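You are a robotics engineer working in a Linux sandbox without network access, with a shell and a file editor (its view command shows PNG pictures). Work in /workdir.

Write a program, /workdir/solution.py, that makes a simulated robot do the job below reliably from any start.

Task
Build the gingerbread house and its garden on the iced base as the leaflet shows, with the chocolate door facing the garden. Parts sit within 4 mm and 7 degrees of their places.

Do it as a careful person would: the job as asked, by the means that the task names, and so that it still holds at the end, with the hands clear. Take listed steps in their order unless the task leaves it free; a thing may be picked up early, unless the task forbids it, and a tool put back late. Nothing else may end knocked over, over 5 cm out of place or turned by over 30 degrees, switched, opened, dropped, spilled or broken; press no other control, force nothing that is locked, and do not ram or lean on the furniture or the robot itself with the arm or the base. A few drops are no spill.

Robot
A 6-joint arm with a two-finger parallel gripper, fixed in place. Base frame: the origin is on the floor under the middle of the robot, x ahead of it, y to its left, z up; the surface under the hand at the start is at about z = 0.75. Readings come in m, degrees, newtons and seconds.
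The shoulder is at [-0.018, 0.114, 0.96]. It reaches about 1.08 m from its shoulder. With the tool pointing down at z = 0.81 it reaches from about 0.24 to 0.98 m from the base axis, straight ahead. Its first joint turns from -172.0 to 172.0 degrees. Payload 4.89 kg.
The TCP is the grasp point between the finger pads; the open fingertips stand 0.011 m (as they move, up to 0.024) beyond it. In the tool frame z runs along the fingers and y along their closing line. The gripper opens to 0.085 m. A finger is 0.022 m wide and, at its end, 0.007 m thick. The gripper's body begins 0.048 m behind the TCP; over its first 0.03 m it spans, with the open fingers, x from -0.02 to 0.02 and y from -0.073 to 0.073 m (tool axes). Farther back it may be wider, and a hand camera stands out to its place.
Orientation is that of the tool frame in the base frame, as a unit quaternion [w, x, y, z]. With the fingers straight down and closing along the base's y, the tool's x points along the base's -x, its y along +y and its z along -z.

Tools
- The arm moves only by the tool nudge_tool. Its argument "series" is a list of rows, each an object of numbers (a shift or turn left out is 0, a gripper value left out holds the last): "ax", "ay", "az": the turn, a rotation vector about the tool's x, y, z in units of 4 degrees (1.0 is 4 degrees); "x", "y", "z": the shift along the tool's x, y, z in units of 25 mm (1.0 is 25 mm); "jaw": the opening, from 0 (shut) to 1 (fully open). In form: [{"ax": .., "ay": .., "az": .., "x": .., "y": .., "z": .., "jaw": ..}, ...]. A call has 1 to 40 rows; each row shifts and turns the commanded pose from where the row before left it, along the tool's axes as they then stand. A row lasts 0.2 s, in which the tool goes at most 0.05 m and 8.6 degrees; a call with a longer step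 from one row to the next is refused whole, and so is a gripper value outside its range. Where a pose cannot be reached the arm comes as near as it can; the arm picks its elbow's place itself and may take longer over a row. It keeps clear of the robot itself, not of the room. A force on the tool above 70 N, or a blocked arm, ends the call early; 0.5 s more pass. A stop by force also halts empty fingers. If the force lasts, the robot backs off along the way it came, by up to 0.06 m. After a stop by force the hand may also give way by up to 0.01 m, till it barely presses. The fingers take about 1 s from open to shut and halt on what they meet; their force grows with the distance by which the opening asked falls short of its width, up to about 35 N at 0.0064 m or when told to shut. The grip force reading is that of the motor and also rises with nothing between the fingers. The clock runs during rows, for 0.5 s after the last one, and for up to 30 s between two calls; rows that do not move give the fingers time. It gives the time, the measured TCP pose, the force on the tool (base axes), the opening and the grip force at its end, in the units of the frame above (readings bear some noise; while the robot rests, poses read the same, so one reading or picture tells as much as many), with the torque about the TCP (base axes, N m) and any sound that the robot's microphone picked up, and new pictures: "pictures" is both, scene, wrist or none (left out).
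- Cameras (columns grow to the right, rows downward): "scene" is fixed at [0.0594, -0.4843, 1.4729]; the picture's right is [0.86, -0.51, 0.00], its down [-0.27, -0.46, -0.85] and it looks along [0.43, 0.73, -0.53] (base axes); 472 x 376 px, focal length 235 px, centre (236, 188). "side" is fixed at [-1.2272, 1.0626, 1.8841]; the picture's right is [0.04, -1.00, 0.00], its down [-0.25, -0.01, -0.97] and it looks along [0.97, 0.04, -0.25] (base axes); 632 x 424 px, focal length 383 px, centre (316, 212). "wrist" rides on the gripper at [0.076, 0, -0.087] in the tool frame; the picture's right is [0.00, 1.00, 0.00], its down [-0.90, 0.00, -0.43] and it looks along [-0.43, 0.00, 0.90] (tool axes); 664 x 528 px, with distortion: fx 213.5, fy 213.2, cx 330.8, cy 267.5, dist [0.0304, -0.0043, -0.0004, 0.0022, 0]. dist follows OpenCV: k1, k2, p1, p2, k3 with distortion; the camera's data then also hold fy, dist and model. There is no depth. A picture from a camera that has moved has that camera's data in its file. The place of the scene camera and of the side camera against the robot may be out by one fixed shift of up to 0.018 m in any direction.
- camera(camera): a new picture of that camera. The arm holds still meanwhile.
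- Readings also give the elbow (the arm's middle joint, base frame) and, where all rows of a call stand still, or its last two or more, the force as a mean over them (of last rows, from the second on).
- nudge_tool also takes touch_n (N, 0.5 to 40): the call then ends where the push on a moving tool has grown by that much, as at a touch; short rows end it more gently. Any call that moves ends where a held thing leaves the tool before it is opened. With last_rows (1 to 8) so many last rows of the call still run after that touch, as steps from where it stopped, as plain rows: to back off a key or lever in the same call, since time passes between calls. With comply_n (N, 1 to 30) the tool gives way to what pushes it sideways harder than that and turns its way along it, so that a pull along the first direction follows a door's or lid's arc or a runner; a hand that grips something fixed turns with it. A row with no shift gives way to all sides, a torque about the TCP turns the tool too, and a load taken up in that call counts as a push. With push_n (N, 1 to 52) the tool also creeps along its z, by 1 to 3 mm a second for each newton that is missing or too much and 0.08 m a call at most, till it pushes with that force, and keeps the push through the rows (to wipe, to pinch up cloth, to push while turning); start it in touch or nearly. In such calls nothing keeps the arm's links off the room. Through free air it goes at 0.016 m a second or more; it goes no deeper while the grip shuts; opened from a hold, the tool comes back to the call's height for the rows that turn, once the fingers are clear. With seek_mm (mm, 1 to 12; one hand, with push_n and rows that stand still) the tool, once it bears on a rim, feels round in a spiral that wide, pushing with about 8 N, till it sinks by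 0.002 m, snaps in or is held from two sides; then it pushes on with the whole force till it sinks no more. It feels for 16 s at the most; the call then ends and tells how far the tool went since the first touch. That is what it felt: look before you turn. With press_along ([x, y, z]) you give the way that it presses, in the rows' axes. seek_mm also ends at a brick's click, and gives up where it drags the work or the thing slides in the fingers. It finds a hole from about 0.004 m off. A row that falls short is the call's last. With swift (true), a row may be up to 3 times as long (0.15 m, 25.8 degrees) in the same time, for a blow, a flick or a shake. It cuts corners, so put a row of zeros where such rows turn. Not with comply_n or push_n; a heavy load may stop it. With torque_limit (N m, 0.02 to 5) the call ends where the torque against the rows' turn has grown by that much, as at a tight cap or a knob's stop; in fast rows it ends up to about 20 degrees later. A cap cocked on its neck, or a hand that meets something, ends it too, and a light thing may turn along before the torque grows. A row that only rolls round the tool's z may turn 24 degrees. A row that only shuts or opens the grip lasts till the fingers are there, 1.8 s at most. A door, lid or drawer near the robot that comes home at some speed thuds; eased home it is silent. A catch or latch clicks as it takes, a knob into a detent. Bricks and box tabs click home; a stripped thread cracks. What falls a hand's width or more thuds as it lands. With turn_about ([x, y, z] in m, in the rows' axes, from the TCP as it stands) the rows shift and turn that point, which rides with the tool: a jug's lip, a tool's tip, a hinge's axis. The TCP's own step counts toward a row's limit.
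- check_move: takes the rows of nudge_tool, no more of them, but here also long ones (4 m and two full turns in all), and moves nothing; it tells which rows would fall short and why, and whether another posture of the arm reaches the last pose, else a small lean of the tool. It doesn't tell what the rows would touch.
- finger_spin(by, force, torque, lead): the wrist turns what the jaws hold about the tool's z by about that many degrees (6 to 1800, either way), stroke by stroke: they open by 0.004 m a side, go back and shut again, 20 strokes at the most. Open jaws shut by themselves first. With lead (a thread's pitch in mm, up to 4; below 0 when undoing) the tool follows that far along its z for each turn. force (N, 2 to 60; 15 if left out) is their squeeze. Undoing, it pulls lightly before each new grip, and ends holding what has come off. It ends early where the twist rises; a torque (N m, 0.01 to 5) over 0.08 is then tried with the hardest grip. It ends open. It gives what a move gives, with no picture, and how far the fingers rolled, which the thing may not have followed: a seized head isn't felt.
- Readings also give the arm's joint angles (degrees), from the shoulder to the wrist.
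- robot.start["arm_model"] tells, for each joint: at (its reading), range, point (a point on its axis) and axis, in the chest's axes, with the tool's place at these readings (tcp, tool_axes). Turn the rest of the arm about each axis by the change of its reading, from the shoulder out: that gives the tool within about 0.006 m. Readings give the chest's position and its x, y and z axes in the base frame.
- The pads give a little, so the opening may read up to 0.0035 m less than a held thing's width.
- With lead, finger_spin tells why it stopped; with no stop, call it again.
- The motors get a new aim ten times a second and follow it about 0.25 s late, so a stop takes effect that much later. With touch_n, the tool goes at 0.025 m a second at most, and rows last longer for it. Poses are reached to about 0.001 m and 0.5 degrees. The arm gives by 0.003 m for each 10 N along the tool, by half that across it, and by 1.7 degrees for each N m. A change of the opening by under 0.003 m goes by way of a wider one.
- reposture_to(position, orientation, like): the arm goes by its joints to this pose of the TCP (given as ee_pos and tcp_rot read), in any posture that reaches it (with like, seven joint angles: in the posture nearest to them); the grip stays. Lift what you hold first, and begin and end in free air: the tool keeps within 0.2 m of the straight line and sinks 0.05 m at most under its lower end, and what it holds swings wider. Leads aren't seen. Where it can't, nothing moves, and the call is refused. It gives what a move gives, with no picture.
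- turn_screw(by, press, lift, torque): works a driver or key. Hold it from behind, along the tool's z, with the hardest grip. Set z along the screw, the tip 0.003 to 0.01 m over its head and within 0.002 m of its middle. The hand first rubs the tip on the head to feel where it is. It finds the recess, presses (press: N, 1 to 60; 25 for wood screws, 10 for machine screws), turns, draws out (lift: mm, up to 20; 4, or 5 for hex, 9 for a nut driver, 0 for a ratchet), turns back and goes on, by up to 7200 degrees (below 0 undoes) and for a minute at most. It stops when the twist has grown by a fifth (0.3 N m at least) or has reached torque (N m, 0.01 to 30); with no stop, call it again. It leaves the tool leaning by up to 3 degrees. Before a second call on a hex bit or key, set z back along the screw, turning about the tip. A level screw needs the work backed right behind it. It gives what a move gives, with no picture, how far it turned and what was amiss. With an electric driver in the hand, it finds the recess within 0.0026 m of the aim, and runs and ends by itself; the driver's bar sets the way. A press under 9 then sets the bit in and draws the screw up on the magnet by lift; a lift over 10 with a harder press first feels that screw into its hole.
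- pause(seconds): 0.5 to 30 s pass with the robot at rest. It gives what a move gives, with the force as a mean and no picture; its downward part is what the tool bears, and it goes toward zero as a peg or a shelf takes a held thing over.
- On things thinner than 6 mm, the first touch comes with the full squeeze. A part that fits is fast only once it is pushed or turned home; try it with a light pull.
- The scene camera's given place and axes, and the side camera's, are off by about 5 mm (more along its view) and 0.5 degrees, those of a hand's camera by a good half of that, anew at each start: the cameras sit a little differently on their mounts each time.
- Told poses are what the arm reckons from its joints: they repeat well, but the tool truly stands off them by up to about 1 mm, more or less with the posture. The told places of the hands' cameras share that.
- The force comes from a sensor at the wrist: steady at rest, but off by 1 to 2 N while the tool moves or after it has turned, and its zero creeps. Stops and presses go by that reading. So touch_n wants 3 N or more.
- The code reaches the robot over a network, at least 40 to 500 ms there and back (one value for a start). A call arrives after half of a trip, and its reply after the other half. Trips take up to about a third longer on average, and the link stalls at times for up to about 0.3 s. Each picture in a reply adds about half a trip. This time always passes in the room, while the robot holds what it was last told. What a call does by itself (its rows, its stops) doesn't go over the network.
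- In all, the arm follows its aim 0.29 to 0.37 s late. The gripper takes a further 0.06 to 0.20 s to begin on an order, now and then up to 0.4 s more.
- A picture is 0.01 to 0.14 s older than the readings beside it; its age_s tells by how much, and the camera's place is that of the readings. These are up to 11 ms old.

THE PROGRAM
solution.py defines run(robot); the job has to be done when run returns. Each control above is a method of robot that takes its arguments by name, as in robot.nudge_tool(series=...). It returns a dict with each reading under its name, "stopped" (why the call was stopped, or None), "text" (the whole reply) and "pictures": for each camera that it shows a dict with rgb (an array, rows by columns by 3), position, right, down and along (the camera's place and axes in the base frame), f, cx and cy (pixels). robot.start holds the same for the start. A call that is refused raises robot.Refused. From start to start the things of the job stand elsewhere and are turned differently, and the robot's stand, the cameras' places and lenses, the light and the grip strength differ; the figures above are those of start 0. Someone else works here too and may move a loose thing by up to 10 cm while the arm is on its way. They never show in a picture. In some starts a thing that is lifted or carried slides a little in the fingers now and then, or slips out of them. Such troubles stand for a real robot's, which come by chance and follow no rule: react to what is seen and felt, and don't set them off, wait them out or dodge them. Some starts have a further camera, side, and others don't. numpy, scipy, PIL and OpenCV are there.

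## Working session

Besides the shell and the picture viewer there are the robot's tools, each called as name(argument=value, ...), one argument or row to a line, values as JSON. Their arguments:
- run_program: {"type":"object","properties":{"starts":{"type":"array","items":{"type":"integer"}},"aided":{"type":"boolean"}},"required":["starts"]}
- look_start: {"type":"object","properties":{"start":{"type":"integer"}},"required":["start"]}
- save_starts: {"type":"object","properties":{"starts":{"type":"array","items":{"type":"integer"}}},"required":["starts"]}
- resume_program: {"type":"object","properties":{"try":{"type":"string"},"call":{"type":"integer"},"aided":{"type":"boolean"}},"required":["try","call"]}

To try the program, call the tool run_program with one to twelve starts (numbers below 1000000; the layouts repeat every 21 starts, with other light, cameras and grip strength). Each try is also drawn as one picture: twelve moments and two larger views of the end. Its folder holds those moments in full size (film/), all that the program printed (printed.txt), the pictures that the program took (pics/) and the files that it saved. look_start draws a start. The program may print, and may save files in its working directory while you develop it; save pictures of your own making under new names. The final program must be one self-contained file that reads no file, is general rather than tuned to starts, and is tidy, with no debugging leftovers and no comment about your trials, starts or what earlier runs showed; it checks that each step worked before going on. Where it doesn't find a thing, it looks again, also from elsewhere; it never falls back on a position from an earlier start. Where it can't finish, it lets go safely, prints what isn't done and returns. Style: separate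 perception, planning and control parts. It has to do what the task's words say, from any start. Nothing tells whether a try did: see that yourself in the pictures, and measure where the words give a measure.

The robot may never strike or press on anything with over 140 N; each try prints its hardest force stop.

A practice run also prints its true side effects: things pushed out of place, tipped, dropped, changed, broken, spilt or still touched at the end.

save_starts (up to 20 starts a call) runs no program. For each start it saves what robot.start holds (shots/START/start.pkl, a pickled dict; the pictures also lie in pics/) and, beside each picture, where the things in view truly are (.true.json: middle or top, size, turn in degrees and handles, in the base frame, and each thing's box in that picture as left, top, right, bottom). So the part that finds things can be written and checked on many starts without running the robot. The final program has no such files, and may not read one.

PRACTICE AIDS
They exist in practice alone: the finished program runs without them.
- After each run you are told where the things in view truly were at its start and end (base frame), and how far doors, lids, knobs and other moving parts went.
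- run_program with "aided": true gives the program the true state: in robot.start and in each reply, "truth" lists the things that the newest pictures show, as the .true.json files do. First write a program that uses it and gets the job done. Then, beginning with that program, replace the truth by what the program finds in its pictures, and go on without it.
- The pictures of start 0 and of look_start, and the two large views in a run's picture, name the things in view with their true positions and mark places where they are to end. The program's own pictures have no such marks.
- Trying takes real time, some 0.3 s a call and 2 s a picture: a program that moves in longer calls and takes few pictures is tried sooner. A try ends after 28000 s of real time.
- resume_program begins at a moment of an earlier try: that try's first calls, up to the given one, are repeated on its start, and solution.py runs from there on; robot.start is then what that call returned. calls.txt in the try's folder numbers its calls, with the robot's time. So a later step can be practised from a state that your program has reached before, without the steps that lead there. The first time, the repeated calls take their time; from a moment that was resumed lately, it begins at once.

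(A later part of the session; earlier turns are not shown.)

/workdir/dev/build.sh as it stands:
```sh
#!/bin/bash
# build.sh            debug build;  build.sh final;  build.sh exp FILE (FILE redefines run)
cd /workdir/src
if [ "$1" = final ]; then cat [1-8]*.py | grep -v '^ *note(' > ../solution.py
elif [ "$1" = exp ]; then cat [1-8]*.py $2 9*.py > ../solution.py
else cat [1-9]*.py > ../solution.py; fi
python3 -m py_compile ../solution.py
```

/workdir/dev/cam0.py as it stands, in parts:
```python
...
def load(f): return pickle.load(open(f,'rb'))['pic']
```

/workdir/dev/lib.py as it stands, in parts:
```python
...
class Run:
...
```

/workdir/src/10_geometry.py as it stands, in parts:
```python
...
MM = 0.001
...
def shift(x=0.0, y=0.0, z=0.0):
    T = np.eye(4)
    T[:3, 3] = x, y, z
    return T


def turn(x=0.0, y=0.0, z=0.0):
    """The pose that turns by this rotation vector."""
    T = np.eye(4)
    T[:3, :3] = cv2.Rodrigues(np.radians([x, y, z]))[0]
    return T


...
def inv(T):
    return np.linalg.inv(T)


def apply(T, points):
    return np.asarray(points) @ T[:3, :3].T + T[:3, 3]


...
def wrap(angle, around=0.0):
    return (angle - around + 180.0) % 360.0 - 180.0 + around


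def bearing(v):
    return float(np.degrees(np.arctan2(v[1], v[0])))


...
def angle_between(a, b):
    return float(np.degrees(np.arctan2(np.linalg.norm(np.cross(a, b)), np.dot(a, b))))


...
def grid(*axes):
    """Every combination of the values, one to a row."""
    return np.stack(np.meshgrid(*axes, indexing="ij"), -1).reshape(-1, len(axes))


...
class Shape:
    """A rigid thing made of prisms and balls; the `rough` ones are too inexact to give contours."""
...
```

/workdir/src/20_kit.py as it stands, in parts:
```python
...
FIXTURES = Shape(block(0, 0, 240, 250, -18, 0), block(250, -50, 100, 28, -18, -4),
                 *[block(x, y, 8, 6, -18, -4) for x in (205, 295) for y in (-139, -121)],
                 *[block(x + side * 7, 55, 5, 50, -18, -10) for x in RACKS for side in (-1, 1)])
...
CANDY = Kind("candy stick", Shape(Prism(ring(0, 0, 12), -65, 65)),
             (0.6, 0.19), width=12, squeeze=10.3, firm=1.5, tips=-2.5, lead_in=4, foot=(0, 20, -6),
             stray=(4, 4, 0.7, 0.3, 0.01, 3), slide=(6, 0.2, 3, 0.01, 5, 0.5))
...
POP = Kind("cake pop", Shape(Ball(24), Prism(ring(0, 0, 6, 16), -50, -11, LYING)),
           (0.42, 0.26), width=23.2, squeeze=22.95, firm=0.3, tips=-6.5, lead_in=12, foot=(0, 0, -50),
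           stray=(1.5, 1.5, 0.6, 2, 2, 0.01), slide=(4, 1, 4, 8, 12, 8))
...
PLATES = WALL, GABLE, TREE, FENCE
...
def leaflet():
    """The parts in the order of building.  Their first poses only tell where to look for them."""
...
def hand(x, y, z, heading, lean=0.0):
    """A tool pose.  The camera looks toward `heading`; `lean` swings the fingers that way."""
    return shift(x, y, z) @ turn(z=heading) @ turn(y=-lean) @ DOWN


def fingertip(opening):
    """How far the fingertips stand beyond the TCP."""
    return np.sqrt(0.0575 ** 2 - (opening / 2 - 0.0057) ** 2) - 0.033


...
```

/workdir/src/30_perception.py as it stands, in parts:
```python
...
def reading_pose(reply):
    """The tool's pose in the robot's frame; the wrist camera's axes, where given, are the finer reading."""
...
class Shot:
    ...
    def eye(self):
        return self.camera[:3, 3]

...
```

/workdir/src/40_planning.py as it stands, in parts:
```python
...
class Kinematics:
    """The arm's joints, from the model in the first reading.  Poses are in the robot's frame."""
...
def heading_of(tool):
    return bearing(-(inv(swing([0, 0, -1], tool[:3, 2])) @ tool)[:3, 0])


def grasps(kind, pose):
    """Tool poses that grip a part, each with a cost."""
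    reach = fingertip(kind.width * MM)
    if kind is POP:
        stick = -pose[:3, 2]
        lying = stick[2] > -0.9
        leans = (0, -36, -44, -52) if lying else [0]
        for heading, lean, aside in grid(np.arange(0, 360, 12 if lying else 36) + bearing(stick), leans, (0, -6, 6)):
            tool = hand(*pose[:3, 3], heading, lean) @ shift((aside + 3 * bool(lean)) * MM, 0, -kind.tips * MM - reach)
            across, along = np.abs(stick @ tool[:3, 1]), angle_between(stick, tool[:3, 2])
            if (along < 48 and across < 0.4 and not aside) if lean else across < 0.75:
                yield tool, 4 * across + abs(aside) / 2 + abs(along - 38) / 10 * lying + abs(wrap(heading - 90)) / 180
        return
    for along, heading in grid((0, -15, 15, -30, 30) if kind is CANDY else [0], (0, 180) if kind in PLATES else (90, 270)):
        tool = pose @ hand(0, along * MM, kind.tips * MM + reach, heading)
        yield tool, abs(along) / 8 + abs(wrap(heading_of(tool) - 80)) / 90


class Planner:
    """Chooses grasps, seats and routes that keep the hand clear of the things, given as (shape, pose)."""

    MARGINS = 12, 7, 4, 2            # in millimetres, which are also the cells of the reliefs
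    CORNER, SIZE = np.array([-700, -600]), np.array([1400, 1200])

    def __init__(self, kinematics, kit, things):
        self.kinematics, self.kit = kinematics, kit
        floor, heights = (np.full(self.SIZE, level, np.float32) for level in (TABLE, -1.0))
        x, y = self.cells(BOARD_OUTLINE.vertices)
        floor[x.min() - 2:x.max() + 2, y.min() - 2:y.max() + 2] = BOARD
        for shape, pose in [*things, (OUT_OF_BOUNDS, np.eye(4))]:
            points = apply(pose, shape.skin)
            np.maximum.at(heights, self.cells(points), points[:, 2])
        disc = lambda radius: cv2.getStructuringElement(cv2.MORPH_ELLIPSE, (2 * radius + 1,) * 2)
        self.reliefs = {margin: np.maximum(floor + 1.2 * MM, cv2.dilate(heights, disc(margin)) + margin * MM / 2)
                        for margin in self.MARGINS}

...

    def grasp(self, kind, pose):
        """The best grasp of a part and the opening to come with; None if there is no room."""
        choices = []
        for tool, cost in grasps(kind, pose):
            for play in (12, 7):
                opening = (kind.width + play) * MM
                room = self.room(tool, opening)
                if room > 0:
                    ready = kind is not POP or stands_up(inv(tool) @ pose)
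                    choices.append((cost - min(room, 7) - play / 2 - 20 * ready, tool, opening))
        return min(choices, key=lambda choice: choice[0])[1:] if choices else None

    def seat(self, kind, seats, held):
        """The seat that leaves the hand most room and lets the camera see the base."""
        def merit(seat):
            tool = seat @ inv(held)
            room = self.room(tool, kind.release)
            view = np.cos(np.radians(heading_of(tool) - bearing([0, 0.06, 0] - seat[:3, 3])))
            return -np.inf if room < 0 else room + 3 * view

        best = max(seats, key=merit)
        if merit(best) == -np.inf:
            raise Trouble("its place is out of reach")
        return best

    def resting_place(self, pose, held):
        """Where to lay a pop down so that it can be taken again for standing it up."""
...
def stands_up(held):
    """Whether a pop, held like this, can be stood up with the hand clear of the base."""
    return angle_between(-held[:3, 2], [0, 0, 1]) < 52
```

```bash
cd /workdir; python3 - <<'E'
def sub(f,a,b,cnt=1):
    s=open(f).read(); assert a in s,(f,a); open(f,'w').write(s.replace(a,b,cnt))
f='src/40_planning.py'
s=open(f).read()
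a=s.index('def grasps(kind, pose):'); b=s.index('class Planner:')
s=s[:a]+'''def grasps(kind, pose):
    """Tool poses that grip a part, each with a cost."""
    height = kind.tips * MM + fingertip(kind.width * MM)
    if kind is not POP:
        for along, heading in grid((0, -15, 15, -30, 30) if kind is CANDY else [0], (0, 180) if kind in PLATES else (90, 270)):
            tool = pose @ hand(0, along * MM, height, heading)
            yield tool, abs(along) / 8 + abs(wrap(heading_of(tool) - 80)) / 90
        return
    stick = -pose[:3, 2]
    lying = stick[2] > -0.9
    headings = np.arange(0, 360, 12 if lying else 36) + bearing(stick)
    for heading, lean, aside, shallow in [*grid(headings, (-36, -44, -52), [3], [0])] * int(lying) + [*grid(headings, [0], (0, -7, 7), (0, 3.5))]:
        tool = hand(*pose[:3, 3], heading, lean) @ shift(aside * MM, 0, -height - shallow * MM)
        across, along = np.abs(stick @ tool[:3, 1]), angle_between(stick, tool[:3, 2])
        cost = 4 * across + abs(wrap(heading - 90)) / 180
        if lean and along < 48 and across < 0.4:
            yield tool, cost + abs(along - 38) / 10
        elif not lean and across < 0.9:
            yield tool, cost + abs(aside) / 2 + shallow + 12 * lying


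'''+s[b:]
a=s.index('    def grasp(self, kind, pose):'); b=s.index('    def seat(self')
s=s[:a]+'''    def grasp(self, kind, pose):
        """The best grasp of a part and the opening to come with; None if there is no room."""
        stick = [(Shape(POP.shape.solids[1]), pose)] * (kind is POP)
        planner = Planner(self.kinematics, self.kit, self.things + stick) if stick else self
        best, least = None, np.inf
        for tool, cost in sorted(grasps(kind, pose), key=lambda choice: choice[1]):
            for play in (12, 7, 5):
                if cost - 7 - play / 2 < least:
                    room = planner.room(tool, (kind.width + play) * MM)
                    if room > 0 and cost - min(room, 7) - play / 2 < least:
                        best, least = (tool, (kind.width + play) * MM), cost - min(room, 7) - play / 2
        return best

'''+s[b:]
open(f,'w').write(s)
sub(f,"MARGINS = 12, 7, 4, 2 ","MARGINS = 12, 7, 4, 2, 1")
sub(f,"self.kinematics, self.kit = kinematics, kit\n","self.kinematics, self.kit, self.things = kinematics, kit, things\n")
E
cat > /tmp/t.py <<'E'
from lib import *
import json
parts=leaflet()
for i,p in enumerate(parts):
    if i<9: p.pose=p.seats[0]
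things=[(FIXTURES,np.eye(4))]+[(p.kind.shape,p.pose) for p in parts if p.pose is not None]
for k in range(20):
    d=pickle.load(open(f'/workdir/shots/{k}/start.pkl','rb')); K=Kinematics(d)
    T={}
    for f in glob.glob(f'/workdir/shots/{k}/pics/*.true.json'):
        for t in json.load(open(f))['things']: T[(t['name'],tuple(t['centre']))]=t
    base=[t for t in T.values() if t['name']=='iced base']
    if not base: print(k,'no base'); continue
    kit=shift(*base[0]['centre'][:2],0.776)@turn(z=base[0]['yaw'])
    pops=[]
    for t in T.values():
        if t['name']=='cake pop':
            R=turn(z=t['yaw'])@turn(x=t['tilt']); pops.append(inv(kit)@shift(*t['centre'])@R@shift(z=0.019))
    out=f"{k} {base[0]['centre'][:2]} "
    for i,pose in enumerate(pops):
        pl=Planner(K,kit,things+[(POP.shape,q) for j,q in enumerate(pops) if j!=i]); t=time.time()
        g=pl.grasp(POP,pose); st=None
        if g is not None:
            held=inv(g[0])@pose
            st=f"room {pl.room(*g)} op {g[1]*1000:.0f} "
            if stands_up(held): st+='direct'
            else:
                try: st+='via %s'%np.round(pl.resting_place(pose,held)[:2,3]*1000)
                except Trouble as e: st+=str(e)
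        out+=f"| {np.round(pose[:3,3]*1000).astype(int)} b{bearing(-pose[:3,2]):.0f} {st} {time.time()-t:.1f}s "
    print(out)
E
cd dev && time python3 - < /tmp/t.py
```

```text
0 [0.569, 0.223] | [164 -25  -6] b51 room 7 op 35 via [-200.00 -110.00] 1.2s | [281 -50  34] b-180 room 12 op 35 direct 0.2s 
1 [0.64, 0.364] | [  46 -186   -6] b22 room 12 op 35 direct 0.2s | [147  99  -6] b-91 room 1 op 28 via [-200.00 -110.00] 3.6s 
2 [0.534, 0.258] | [194 -25  -6] b-153 room 4 op 35 via [-200.00 -110.00] 4.8s | [279 -50  34] b-180 room 12 op 35 direct 0.2s 
3 no base
4 [0.569, 0.364] | [188 -91  -6] b61 room 7 op 35 via [-200.00 -110.00] 0.5s | [ -22 -203  -15] b54 room 12 op 35 via [-200.00 -110.00] 1.1s 
5 no base
6 no base
7 [0.499, 0.223] | [197  -2  -6] b-18 room 7 op 35 direct 0.4s | [182 109  -6] b109 room 7 op 35 direct 0.2s 
8 [0.569, 0.223] | [ 188 -162   -7] b-77 room 7 op 35 direct 0.3s 
9 [0.499, 0.293] | [159 102  -6] b78 room 7 op 35 direct 0.3s | [ 133 -176   -6] b111 room 12 op 35 direct 0.1s 
10 [0.569, 0.223] | [179 -80  -6] b6 room 7 op 35 direct 0.2s | [ 199 -163   -6] b176 room 4 op 35 via [-200.00 -110.00] 3.5s 
11 no base
12 [0.675, 0.258] | [148 -99  -6] b5 room 1 op 35 direct 0.7s | [  63 -203  -14] b37 room 12 op 35 via [-200.00 -110.00] 0.9s 
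13 [0.534, 0.258] | [164 -56  -7] b22 room 7 op 35 via [-200.00 -110.00] 0.7s | [192 -93  -6] b3 room 1 op 30 direct 0.7s 
14 [0.534, 0.329] | [ -57 -165   -6] b-13 room 7 op 35 direct 0.2s | [ 138 -141   -6] b-15 room 7 op 35 direct 0.3s 
15 no base
16 no base
17 [0.675, 0.258] | [171 -46  -6] b-113 room 1 op 35 direct 0.7s | [280 -49  34] b-180 room 12 op 35 direct 0.2s 
18 no base
19 [0.534, 0.258] | [144 -82  -6] b12 room 7 op 35 via [-200.00 -110.00] 1.1s | [ 157 -156   -6] b-39 room 7 op 35 direct 0.2s 
real	0m26.790s
user	0m31.952s
sys	0m0.459s
```

```bash
cd /workdir; python3 - <<'E'
def sub(f,a,b,cnt=1):
    s=open(f).read(); assert a in s,(f,a); open(f,'w').write(s.replace(a,b,cnt))
f='src/40_planning.py'
sub(f,'''            for play in (12, 7, 5):
                if cost - 7 - play / 2 < least:
                    room = planner.room(tool, (kind.width + play) * MM)
                    if room > 0 and cost - min(room, 7) - play / 2 < least:
                        best, least = (tool, (kind.width + play) * MM), cost - min(room, 7) - play / 2
''','''            for play, tightness in ((12, 0), (7, 2.5), (5, 5)):
                if cost + tightness < least:
                    opening = (kind.width + play) * MM
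                    total = cost + tightness + self.RISKS.get(planner.room(tool, opening), np.inf)
                    if total < least:
                        best, least = (tool, opening), total
''')
sub(f,"    CORNER, SIZE =","    RISKS = {12: 0, 7: 0, 4: 4, 2: 11, 1: 16}\n    CORNER, SIZE =")
E
dev/build.sh
```

```text
(no output)
```

run_program(
  starts=[100,101,102,103,104,105],
  aided=true,
)

```text
start 100: the program ran to its end; ended at 475 s after 203 calls; force stops 0; side effects: none; picture: runs/020_start100/film.png
truly, at the start (base frame, m): gingerbread wall middle [0.516, 0.495, 0.794], turned -135.0 degrees; door gable middle [0.448, 0.563, 0.808], turned -135.0 degrees; roof panel middle [0.389, 0.389, 0.772], turned 135.0 degrees; biscuit tree middle [0.771, 0.24, 0.799], turned -135.0 degrees; biscuit fence middle [0.838, 0.173, 0.78], turned -135.0 degrees; cake pop middle [0.67, 0.181, 0.766], turned 6.0 degrees; gingerbread wall middle [0.484, 0.527, 0.794], turned -135.0 degrees; plain gable middle [0.414, 0.598, 0.808], turned -135.0 degrees; roof panel middle [0.301, 0.477, 0.772], turned 135.0 degrees; biscuit tree middle [0.803, 0.209, 0.799], turned -135.0 degrees; biscuit fence middle [0.87, 0.141, 0.78], turned -135.0 degrees; cake pop middle [0.563, 0.125, 0.765], turned 79.0 degrees; candy stick middle [0.689, 0.06, 0.77], turned 45.0 degrees; iced base middle [0.605, 0.329, 0.767], turned -45.0 degrees; grey pastry board middle [0.59, 0.315, 0.761], turned -45.0 degrees
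truly, at the end (base frame, m): gingerbread wall middle [0.663, 0.326, 0.801], turned -135.0 degrees; door gable middle [0.601, 0.325, 0.826], turned -45.0 degrees; roof panel middle [0.664, 0.324, 0.859], turned 135.0 degrees; biscuit tree middle [0.508, 0.354, 0.806], turned 135.0 degrees; biscuit fence middle [0.838, 0.173, 0.78], turned -135.0 degrees; cake pop middle [0.67, 0.181, 0.766], turned 5.0 degrees; gingerbread wall middle [0.602, 0.387, 0.801], turned -135.0 degrees; plain gable middle [0.662, 0.387, 0.826], turned 135.0 degrees; roof panel middle [0.599, 0.389, 0.859], turned 135.0 degrees; biscuit tree middle [0.63, 0.233, 0.806], turned -45.0 degrees; biscuit fence middle [0.87, 0.141, 0.78], turned -135.0 degrees; cake pop middle [0.563, 0.125, 0.765], turned 79.0 degrees; candy stick middle [0.632, 0.356, 0.884], turned 135.0 degrees; grey pastry board middle [0.59, 0.315, 0.761], turned -45.0 degrees; iced base middle [0.605, 0.329, 0.767], turned -45.0 degrees
Not done: the way is blocked

start 101: the program ran to its end; ended at 926 s after 424 calls; force stops 0; side effects: none; picture: runs/020_start101/film.png
truly, at the start (base frame, m): gingerbread wall middle [0.587, 0.424, 0.794], turned -135.0 degrees; door gable middle [0.519, 0.492, 0.808], turned -135.0 degrees; roof panel middle [0.46, 0.318, 0.772], turned 135.0 degrees; biscuit tree middle [0.841, 0.17, 0.799], turned -135.0 degrees; gingerbread wall middle [0.555, 0.456, 0.794], turned -135.0 degrees; plain gable middle [0.484, 0.527, 0.808], turned -135.0 degrees; roof panel middle [0.371, 0.407, 0.772], turned 135.0 degrees; biscuit fence middle [0.94, 0.071, 0.78], turned -135.0 degrees; candy stick middle [0.76, -0.011, 0.77], turned 45.0 degrees
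truly, at the end (base frame, m): gingerbread wall middle [0.734, 0.256, 0.801], turned -135.0 degrees; door gable middle [0.564, 0.447, 0.774], turned -134.0 degrees; roof panel middle [0.742, 0.248, 0.852], turned 151.0 degrees; biscuit tree middle [0.579, 0.283, 0.806], turned 135.0 degrees; biscuit fence middle [0.559, 0.228, 0.787], turned 135.0 degrees; cake pop middle [0.639, 0.184, 0.784], turned 127.0 degrees; gingerbread wall middle [0.674, 0.315, 0.802], turned -135.0 degrees; plain gable middle [0.734, 0.315, 0.826], turned 135.0 degrees; roof panel middle [0.669, 0.32, 0.855], turned 126.0 degrees; biscuit tree middle [0.701, 0.162, 0.806], turned -45.0 degrees; biscuit fence middle [0.647, 0.141, 0.787], turned -45.0 degrees; cake pop middle [0.603, 0.245, 0.784], turned 3.0 degrees; candy stick middle [0.702, 0.281, 0.871], turned 63.0 degrees; iced base middle [0.675, 0.258, 0.767], turned -45.0 degrees; grey pastry board middle [0.661, 0.244, 0.761], turned -45.0 degrees; gingerbread leaflet middle [0.885, 0.47, 0.883], turned -48.0 degrees

start 102: the program ran to its end; ended at 1054 s after 456 calls; force stops 0; side effects: none; picture: runs/020_start102/film.png
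truly, at the start (base frame, m): gingerbread wall middle [0.375, 0.424, 0.794], turned -135.0 degrees; door gable middle [0.307, 0.493, 0.808], turned -135.0 degrees; roof panel middle [0.247, 0.318, 0.772], turned 135.0 degrees; biscuit tree middle [0.629, 0.17, 0.799], turned -135.0 degrees; biscuit fence middle [0.697, 0.103, 0.78], turned -135.0 degrees; cake pop middle [0.42, 0.056, 0.765], turned 131.0 degrees; gingerbread wall middle [0.343, 0.456, 0.794], turned -135.0 degrees; plain gable middle [0.272, 0.527, 0.808], turned -135.0 degrees; roof panel middle [0.159, 0.407, 0.772], turned 135.0 degrees; biscuit tree middle [0.661, 0.138, 0.799], turned -135.0 degrees; biscuit fence middle [0.728, 0.071, 0.78], turned -135.0 degrees; cake pop middle [0.662, 0.213, 0.766], turned -138.0 degrees; candy stick middle [0.548, -0.011, 0.77], turned 45.0 degrees; iced base middle [0.463, 0.258, 0.767], turned -45.0 degrees; grey pastry board middle [0.449, 0.244, 0.761], turned -45.0 degrees; gingerbread leaflet middle [0.663, 0.488, 0.883], turned -46.0 degrees
truly, at the end (base frame, m): gingerbread wall middle [0.524, 0.258, 0.801], turned -135.0 degrees; door gable middle [0.462, 0.257, 0.826], turned -45.0 degrees; roof panel middle [0.525, 0.255, 0.859], turned 135.0 degrees; biscuit tree middle [0.369, 0.285, 0.806], turned 135.0 degrees; biscuit fence middle [0.349, 0.231, 0.787], turned -45.0 degrees; cake pop middle [0.435, 0.157, 0.783], turned 146.0 degrees; gingerbread wall middle [0.463, 0.318, 0.801], turned -135.0 degrees; plain gable middle [0.524, 0.318, 0.826], turned 135.0 degrees; roof panel middle [0.46, 0.32, 0.859], turned 135.0 degrees; biscuit tree middle [0.491, 0.164, 0.806], turned -45.0 degrees; biscuit fence middle [0.719, 0.061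, 0.78], turned -134.0 degrees; cake pop middle [0.402, 0.269, 0.784], turned 175.0 degrees; candy stick middle [0.495, 0.289, 0.884], turned 135.0 degrees; iced base middle [0.465, 0.26, 0.767], turned -45.0 degrees; grey pastry board middle [0.449, 0.244, 0.761], turned -45.0 degrees; gingerbread leaflet middle [0.663, 0.488, 0.883], turned -46.0 degrees

start 103: the program ran to its end; ended at 1249 s after 619 calls; force stops 0; side effects: none; picture: runs/020_start103/film.png
truly, at the start (base frame, m): gingerbread wall middle [0.445, 0.424, 0.794], turned -135.0 degrees; door gable middle [0.377, 0.492, 0.808], turned -135.0 degrees; roof panel middle [0.318, 0.318, 0.772], turned 135.0 degrees; biscuit tree middle [0.7, 0.17, 0.799], turned -135.0 degrees; biscuit fence middle [0.767, 0.103, 0.78], turned -135.0 degrees; cake pop middle [0.594, 0.088, 0.766], turned -123.0 degrees; gingerbread wall middle [0.414, 0.456, 0.794], turned -135.0 degrees; plain gable middle [0.343, 0.527, 0.808], turned -135.0 degrees; roof panel middle [0.23, 0.407, 0.772], turned 135.0 degrees; biscuit tree middle [0.732, 0.138, 0.799], turned -135.0 degrees; biscuit fence middle [0.799, 0.071, 0.78], turned -135.0 degrees; cake pop middle [0.537, 0.018, 0.766], turned -174.0 degrees; candy stick middle [0.619, -0.011, 0.77], turned 45.0 degrees
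truly, at the end (base frame, m): gingerbread wall middle [0.592, 0.256, 0.801], turned -135.0 degrees; door gable middle [0.53, 0.255, 0.826], turned -45.0 degrees; roof panel middle [0.595, 0.254, 0.859], turned 135.0 degrees; biscuit tree middle [0.438, 0.284, 0.806], turned 135.0 degrees; biscuit fence middle [0.417, 0.229, 0.787], turned -45.0 degrees; cake pop middle [0.595, 0.089, 0.766], turned -120.0 degrees; gingerbread wall middle [0.531, 0.317, 0.801], turned -135.0 degrees; plain gable middle [0.592, 0.317, 0.826], turned 135.0 degrees; roof panel middle [0.529, 0.319, 0.859], turned 135.0 degrees; biscuit tree middle [0.559, 0.162, 0.806], turned -45.0 degrees; biscuit fence middle [0.505, 0.142, 0.787], turned -45.0 degrees; cake pop middle [0.512, 0.185, 0.784], turned 141.0 degrees; candy stick middle [0.619, -0.01, 0.77], turned -135.0 degrees; iced base middle [0.534, 0.258, 0.767], turned -45.0 degrees; grey pastry board middle [0.52, 0.244, 0.761], turned -45.0 degrees; gingerbread leaflet middle [0.741, 0.473, 0.883], turned -37.0 degrees

start 104: the program ran to its end; ended at 1037 s after 504 calls; force stops 0; side effects: none; picture: runs/020_start104/film.png
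truly, at the start (base frame, m): gingerbread wall middle [0.339, 0.46, 0.794], turned -135.0 degrees; door gable middle [0.271, 0.528, 0.808], turned -135.0 degrees; roof panel middle [0.212, 0.354, 0.772], turned 135.0 degrees; biscuit tree middle [0.594, 0.205, 0.799], turned -135.0 degrees; biscuit fence middle [0.661, 0.138, 0.78], turned -135.0 degrees; cake pop middle [0.523, 0.118, 0.766], turned 165.0 degrees; gingerbread wall middle [0.308, 0.491, 0.794], turned -135.0 degrees; plain gable middle [0.237, 0.562, 0.808], turned -135.0 degrees; roof panel middle [0.124, 0.442, 0.772], turned 135.0 degrees; biscuit tree middle [0.626, 0.173, 0.799], turned -135.0 degrees; biscuit fence middle [0.693, 0.106, 0.78], turned -135.0 degrees; cake pop middle [0.351, 0.103, 0.763], turned 87.0 degrees; candy stick middle [0.513, 0.025, 0.77], turned 45.0 degrees; iced base middle [0.428, 0.293, 0.767], turned -45.0 degrees; grey pastry board middle [0.414, 0.279, 0.761], turned -45.0 degrees; gingerbread leaflet middle [0.595, 0.547, 0.883], turned -50.0 degrees
truly, at the end (base frame, m): gingerbread wall middle [0.487, 0.292, 0.801], turned -135.0 degrees; door gable middle [0.425, 0.29, 0.826], turned -45.0 degrees; roof panel middle [0.489, 0.289, 0.859], turned 135.0 degrees; biscuit tree middle [0.332, 0.319, 0.806], turned 135.0 degrees; biscuit fence middle [0.311, 0.264, 0.787], turned -45.0 degrees; cake pop middle [0.524, 0.117, 0.766], turned 164.0 degrees; gingerbread wall middle [0.426, 0.352, 0.801], turned -135.0 degrees; plain gable middle [0.486, 0.352, 0.826], turned 135.0 degrees; roof panel middle [0.424, 0.355, 0.859], turned 135.0 degrees; biscuit tree middle [0.453, 0.197, 0.806], turned -45.0 degrees; biscuit fence middle [0.399, 0.177,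 0.787], turned -45.0 degrees; cake pop middle [0.409, 0.227, 0.796], turned 78.0 degrees; candy stick middle [0.512, 0.025, 0.77], turned 44.0 degrees; iced base middle [0.428, 0.293, 0.767], turned -45.0 degrees; grey pastry board middle [0.414, 0.279, 0.761], turned -45.0 degrees; gingerbread leaflet middle [0.595, 0.547, 0.883], turned -50.0 degrees

start 105: the program ran to its end; ended at 486 s after 209 calls; force stops 0; side effects: house base broken; house wall0 broken; picture: runs/020_start105/film.png
truly, at the start (base frame, m): gingerbread wall middle [0.481, 0.389, 0.794], turned -135.0 degrees; door gable middle [0.413, 0.457, 0.808], turned -135.0 degrees; roof panel middle [0.354, 0.283, 0.772], turned 135.0 degrees; biscuit tree middle [0.735, 0.134, 0.799], turned -135.0 degrees; biscuit fence middle [0.803, 0.067, 0.78], turned -135.0 degrees; cake pop middle [0.686, 0.091, 0.766], turned -84.0 degrees; gingerbread wall middle [0.449, 0.421, 0.794], turned -135.0 degrees; plain gable middle [0.378, 0.491, 0.808], turned -135.0 degrees; roof panel middle [0.265, 0.371, 0.772], turned 135.0 degrees; biscuit tree middle [0.767, 0.103, 0.799], turned -135.0 degrees; biscuit fence middle [0.834, 0.035, 0.78], turned -135.0 degrees; cake pop middle [0.732, -0.011, 0.791], turned 135.0 degrees; candy stick middle [0.654, -0.046, 0.77], turned 45.0 degrees; grey pastry board middle [0.555, 0.209, 0.761], turned -45.0 degrees; iced base middle [0.569, 0.223, 0.767], turned -45.0 degrees
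truly, at the end (base frame, m): gingerbread wall middle [0.625, 0.216, 0.797], turned -135.0 degrees; door gable middle [0.565, 0.215, 0.822], turned -46.0 degrees; roof panel middle [0.632, 0.209, 0.846], turned 121.0 degrees; biscuit tree middle [0.735, 0.134, 0.799], turned -135.0 degrees; biscuit fence middle [0.802, 0.067, 0.78], turned -135.0 degrees; cake pop middle [0.685, 0.089, 0.766], turned -84.0 degrees; gingerbread wall middle [0.566, 0.277, 0.799], turned -135.0 degrees; plain gable middle [0.559, 0.366, 0.774], turned -143.0 degrees; roof panel middle [0.299, 0.363, 0.772], turned 134.0 degrees; biscuit tree middle [0.767, 0.102, 0.799], turned -135.0 degrees; biscuit fence middle [0.834, 0.035, 0.78], turned -135.0 degrees; candy stick middle [0.653, -0.047, 0.77], turned 45.0 degrees; pink fondant cake middle [0.972, 0.305, 1.364], turned 153.0 degrees; raspberry dome middle [0.926, 0.351, 1.364], turned 144.0 degrees
Not done: the way is blocked
```

```bash
cd /workdir; for d in runs/020_start*; do echo "## $d"; grep -v '^  #' $d/log.txt | grep -i 'trouble\|FAILED\|real time\|Error\|=====' | cut -c1-100 | tr '\n' ';'; echo; done
```

```text
## runs/020_start100
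===== wall;===== wall;===== gable;trouble: it slid in the fingers;===== gable;===== roof panel;===== roof panel;===== candy stick;===== tree;===== tree;===== cake pop;trouble: it slipped in the fingers;trouble: the way is blocked;trouble: the way is blocked;trouble: the way is blocked;trouble: the way is blocked;trouble: the way is blocked;trouble: the way is blocked;trouble: the way is blocked;FAILED it would not go into its place;===== cake pop;trouble: the way is blocked;trouble: the way is blocked;trouble: the way is blocked;trouble: the way is blocked;trouble: the way is blocked;trouble: the way is blocked;trouble: the way is blocked;trouble: the way is blocked;FAILED it would not go into its place;===== fence;trouble: the way is blocked;trouble: the way is blocked;trouble: the way is blocked;trouble: the way is blocked;trouble: the way is blocked;trouble: the way is blocked;trouble: the way is blocked;trouble: the way is blocked;FAILED it would not go into its place;===== fence;trouble: the way is blocked;trouble: the way is blocked;trouble: the way is blocked;trouble: the way is blocked;trouble: the way is blocked;trouble: the way is blocked;trouble: the way is blocked;trouble: the way is blocked;FAILED it would not go into its place;TROUBLE the way is blocked;real time 934.991 cpu 76.852 3.13.15 (main, Aug  5 2026, 12:25:43) [GCC 15.3.0];
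## runs/020_start101
===== wall;===== wall;trouble: it slid in the fingers;===== gable;trouble: the arm was stopped on its way;FAILED it was not found;===== gable;===== roof panel;trouble: the fingers did not get hold of it;trouble: the fingers did not get hold of it;trouble: the fingers did not get hold of it;trouble: the fingers did not get hold of it;FAILED it would not go into its place;===== roof panel;trouble: it does not go into its place;trouble: the fingers did not get hold of it;trouble: the fingers did not get hold of it;trouble: the fingers did not get hold of it;trouble: the fingers did not get hold of it;trouble: the fingers did not get hold of it;FAILED it would not go into its place;===== candy stick;===== tree;===== tree;===== cake pop;FAILED it was not found;===== cake pop;trouble: it slipped in the fingers;FAILED it was not found;===== fence;===== fence;real time 2320.004 cpu 144.511 3.13.15 (main, Aug  5 2026, 12:25:43) [GCC 15.3.0];
## runs/020_start102
===== wall;===== wall;===== gable;===== gable;===== roof panel;===== roof panel;===== candy stick;===== tree;===== tree;===== cake pop;trouble: it slipped in the fingers;FAILED it was not found;===== cake pop;trouble: it slipped in the fingers;FAILED it was not found;===== fence;===== fence;trouble: it slipped in the fingers;trouble: it slid in the fingers;trouble: it slid in the fingers;trouble: it slipped in the fingers;trouble: it slid in the fingers;trouble: it slid in the fingers;trouble: it slid in the fingers;trouble: it slipped in the fingers;FAILED it would not go into its place;real time 2698.544 cpu 113.052 3.13.15 (main, Aug  5 2026, 12:25:43) [GCC 15.3.0];
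## runs/020_start103
===== wall;===== wall;===== gable;===== gable;===== roof panel;trouble: the arm was stopped on its way;===== roof panel;===== candy stick;trouble: the fingers did not get hold of it;trouble: the fingers did not get hold of it;trouble: the fingers did not get hold of it;trouble: the fingers did not get hold of it;trouble: the fingers did not get hold of it;trouble: the fingers did not get hold of it;trouble: the fingers did not get hold of it;trouble: the fingers did not get hold of it;FAILED it would not go into its place;===== tree;===== tree;===== cake pop;FAILED it was not found;===== cake pop;trouble: the fingers did not get hold of it;trouble: the fingers did not get hold of it;trouble: it slipped in the fingers;FAILED it was not found;===== fence;trouble: it slid in the fingers;trouble: it slid in the fingers;trouble: it slid in the fingers;trouble: it slid in the fingers;===== fence;trouble: it slid in the fingers;real time 2781.863 cpu 105.512 3.13.15 (main, Aug  5 2026, 12:25:43) [GCC 15.3.0];
## runs/020_start104
===== wall;trouble: it slid in the fingers;===== wall;===== gable;===== gable;===== roof panel;===== roof panel;===== candy stick;trouble: the fingers did not get hold of it;trouble: the fingers did not get hold of it;trouble: the fingers did not get hold of it;trouble: the fingers did not get hold of it;trouble: the fingers did not get hold of it;trouble: the fingers did not get hold of it;trouble: the fingers did not get hold of it;trouble: the fingers did not get hold of it;FAILED it would not go into its place;===== tree;trouble: it slid in the fingers;===== tree;===== cake pop;FAILED it was not found;===== cake pop;===== fence;trouble: it slid in the fingers;===== fence;trouble: it slid in the fingers;real time 2510.867 cpu 93.59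 3.13.15 (main, Aug  5 2026, 12:25:43) [GCC 15.3.0];
## runs/020_start105
===== wall;===== wall;===== gable;===== gable;trouble: the arm was stopped on its way;FAILED it was not found;===== roof panel;trouble: it slipped in the fingers;FAILED it was not found;===== roof panel;trouble: it does not go into its place;FAILED the arm was stopped on its way;===== candy stick;trouble: the arm was stopped on its way;trouble: the arm was stopped on its way;trouble: the arm was stopped on its way;trouble: the way is blocked;trouble: the way is blocked;trouble: the way is blocked;trouble: the way is blocked;trouble: the way is blocked;FAILED it would not go into its place;===== tree;trouble: the way is blocked;trouble: the way is blocked;trouble: the way is blocked;trouble: the way is blocked;trouble: the way is blocked;trouble: the way is blocked;trouble: the way is blocked;trouble: the way is blocked;FAILED it would not go into its place;===== tree;trouble: the way is blocked;trouble: the way is blocked;trouble: the way is blocked;trouble: the way is blocked;trouble: the way is blocked;trouble: the way is blocked;trouble: the way is blocked;trouble: the way is blocked;FAILED it would not go into its place;===== cake pop;trouble: the way is blocked;trouble: the way is blocked;trouble: the way is blocked;trouble: the way is blocked;trouble: the way is blocked;trouble: the way is blocked;trouble: the way is blocked;trouble: the way is blocked;FAILED it would not go into its place;===== cake pop;trouble: the way is blocked;trouble: the way is blocked;trouble: the way is blocked;trouble: the way is blocked;trouble: the way is blocked;trouble: the way is blocked;trouble: the way is blocked;trouble: the way is blocked;FAILED it would not go into its place;===== fence;trouble: the way is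 blocked;trouble: the way is blocked;trouble: the way is blocked;trouble: the way is blocked;trouble: the way is blocked;trouble: the way is blocked;trouble: the way is blocked;trouble: the way is blocked;FAILED it would not go into its place;===== fence;trouble: the way is blocked;trouble: the way is blocked;trouble: the way is blocked;trouble: the way is blocked;trouble: the way is blocked;trouble: the way is blocked;trouble: the way is blocked;trouble: the way is blocked;FAILED it would not go into its place;TROUBLE the way is blocked;real time 1333.462 cpu 121.243 3.13.15 (main, Aug  5 2026, 12:25:43) [GCC 15.3.0];
```

```bash
cd /workdir; cat >> dev/lib.py <<'E'
NAMES=['wall','wall','gable','gable','roof','roof','candy','tree','tree','pop','pop','fence','fence']
MID={'wall':36.5,'gable':50.5,'roof':14,'candy':0,'tree':41,'pop':-19,'fence':22.5}
def true_held(r,n):
    """truth of carried part: centre in tool frame minus believed, tilt"""
    c=r.calls[n]; i=c['carried']
    if i is None or not c.get('truth'): return None
    tool=inv(r.kit)@reading_pose(c); mid=apply(tool@c['held'],[0,0,MID[NAMES[i]]*MM])
    ts=[(np.linalg.norm(apply(inv(r.kit),t['centre'])-mid),t) for t in c['truth'] if NAMES[i] in t['name'] and 'leaflet' not in t['name']]
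    if not ts: return None
    t=min(ts,key=lambda x:x[0])[1]
    return (apply(inv(tool),apply(inv(r.kit),t['centre']))-apply(inv(tool),mid))*1000,t['tilt'],round(wrap(t['yaw']+45))
def listing(k,st,a=0,b=9999,W=150,calls=True):
    r=Run(k,st); n=0
    for l in open(r.dir+'/log.txt'):
        l=l.rstrip()
        if l.startswith('  #'):
            n=int(l.split()[0][1:])
            if not a<=n<=b: continue
            th=true_held(r,n) if n in r.pics else None
            if calls or th is not None: print(l[:W].replace('  ',' ').replace('  ',' '),'' if th is None else 'TRUE %s tilt %s yaw %s'%(np.round(th[0],1),th[1],th[2]))
        elif a<=n<=b: print(l[:W].replace('  ',' '))
E
cat > /tmp/t.py <<'E'
from lib import *
import re
for st in range(100,106):
    r=Run(20,st); n=0; last=None; print('##',st)
    for l in open(r.dir+'/log.txt'):
        if l.startswith('  #'): n=int(l.split()[0][1:])
        elif l.startswith('   follow'): last=l
        elif 'slid' in l or 'slipped' in l:
            th=true_held(r,n); m=re.findall(r'\[(.*?)\] ([0-9.]+)',last)
            print(n,NAMES[r.calls[n]['carried']],l.split()[2],'kept',m[0][1],'slid',np.round(np.array(m[1][0].split(),float),1),m[1][1],'TRUE',th and (np.round(th[0],1),th[1]),'g',r.calls[n]['gripper_force'],'z %.0f'%((inv(r.kit)@reading_pose(r.calls[n]))[2,3]*1000))
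E
cd dev && python3 - < /tmp/t.py
```

```text
## 100
50 gable slid kept 0.67 slid [ 0.70  0.00 -0.10  0.00 -0.50  0.00] 1.0 TRUE (array([ 0.70,  0.80, -0.50]), 0) g 8.0 z 167
195 pop slipped kept 0.0 slid [ -1.90  -0.60   0.10   5.20 -16.50   7.40] 0.0 TRUE (array([  99.90, -159.20,   43.90]), 79) g 0.2 z 71
## 101
42 wall slid kept 0.67 slid [ 0.50 -0.00 -0.80  0.00  0.60 -0.00] 1.0 TRUE (array([ 0.70,  0.80, -0.20]), 0) g 18.4 z 84
386 pop slipped kept 0.02 slid [-3.80  0.10 -2.40 -3.00 -5.70  1.40] 0.02 TRUE (array([24.20, -1.00, -4.90]), 79) g 0.1 z 50
## 102
191 pop slipped kept 0.17 slid [ 0.40 -0.20 -0.00  1.20 -1.20  1.90] 0.2 TRUE (array([-17.10,  -3.20,  19.40]), 79) g 0.0 z 29
208 pop slipped kept 0.14 slid [ -2.50  -0.20  -5.50  10.50 -14.20  -4.70] 0.0 TRUE (array([ 36.70, -14.90,   1.20]), 77) g 0.0 z 67
254 fence slipped kept 0.33 slid [ -1.90  -0.00 -12.90   0.00   2.70  -0.00] 0.47 TRUE (array([ -1.30,   0.40, -13.80]), 3) g 4.7 z 40
283 fence slid kept 0.55 slid [ 4.50 -0.00 -5.00 -0.00  4.00  0.00] 0.5 TRUE (array([ 6.30,  0.70, -6.70]), 4) g 3.3 z 45
309 fence slid kept 0.6 slid [ 0.00 -0.00  0.00 -0.00  0.10  0.00] 0.6 TRUE (array([ 0.40, -0.30, -0.70]), 0) g 3.3 z 45
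340 fence slipped kept 0.3 slid [ 4.50 -0.00 -5.30  0.00  3.00 -0.00] 0.4 TRUE (array([ 5.60,  0.40, -6.20]), 4) g 3.5 z 47
371 fence slid kept 0.25 slid [-2.20  0.00  2.20 -0.00  2.20  0.00] 0.75 TRUE (array([-2.20,  1.00,  0.80]), 2) g 4.8 z 49
396 fence slid kept 0.55 slid [-1.00  0.00  1.20  0.00 -1.30  0.00] 0.7 TRUE (array([-0.80,  0.50,  0.70]), 2) g 4.3 z 51
419 fence slid kept 0.8 slid [ 0.20 -0.00 -0.20 -0.00 -0.00  0.00] 0.8 TRUE (array([ 0.80,  0.80, -1.20]), 0) g 4.5 z 46
443 fence slipped kept 0.25 slid [ 3.00 -0.00 -2.00  0.00 -4.90 -0.00] 0.19 TRUE (array([ -0.50,   0.10, -15.80]), 3) g 3.3 z 37
## 103
439 pop slipped kept 0.07 slid [ -4.60   0.80  -4.50  11.50 -12.00  -7.80] 0.01 TRUE (array([ 27.10,   1.70,  13.20]), 79) g 0.0 z 58
473 fence slid kept 0.75 slid [-0.40  0.00  0.60 -0.00 -0.40 -0.00] 0.7 TRUE (array([ 0.70,  0.50, -0.50]), 0) g 1.6 z 53
493 fence slid kept 0.7 slid [-0.40 -0.00  0.90 -0.00 -0.10  0.00] 0.65 TRUE (array([ 1.40,  0.70, -1.30]), 0) g 4.2 z 51
517 fence slid kept 0.45 slid [-1.10  0.00  1.10 -0.00 -0.50  0.00] 0.65 TRUE (array([ 0.10,  0.20, -0.70]), 0) g 3.1 z 52
540 fence slid kept 0.6 slid [ 0.10  0.00  0.30  0.00 -0.60 -0.00] 0.55 TRUE (array([ 1.50,  0.40, -1.90]), 0) g 3.8 z 51
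595 fence slid kept 0.95 slid [ 0.00  0.00  0.70  0.00 -1.60 -0.00] 0.55 TRUE (array([ 0.20, -0.30,  0.00]), 2) g 3.6 z 52
## 104
19 wall slid kept 0.47 slid [ 0.40  0.00 -0.50  0.00  0.30 -0.00] 0.73 TRUE (array([ 1.20, -0.40, -1.30]), 0) g 18.5 z 84
317 tree slid kept 0.44 slid [-0.40 -0.00 -1.00 -0.00  0.30  0.00] 0.62 TRUE (array([-0.10,  0.40, -2.10]), 2) g 2.9 z 83
435 fence slid kept 0.65 slid [-0.40  0.00  0.60 -0.00 -0.30  0.00] 0.65 TRUE (array([-0.80, -0.10, -1.20]), 1) g 4.2 z 53
471 fence slid kept 0.58 slid [-2.00  0.00  2.60  0.00  4.20 -0.00] 0.79 TRUE (array([-0.00, -0.60,  1.40]), 3) g 2.1 z 51
## 105
152 roof slipped kept 0.11 slid [-3.20  0.00  0.10 -1.10  2.70  7.40] 0.45 TRUE (array([ 3.10, -1.10, -0.10]), 48) g 0.0 z 112
```

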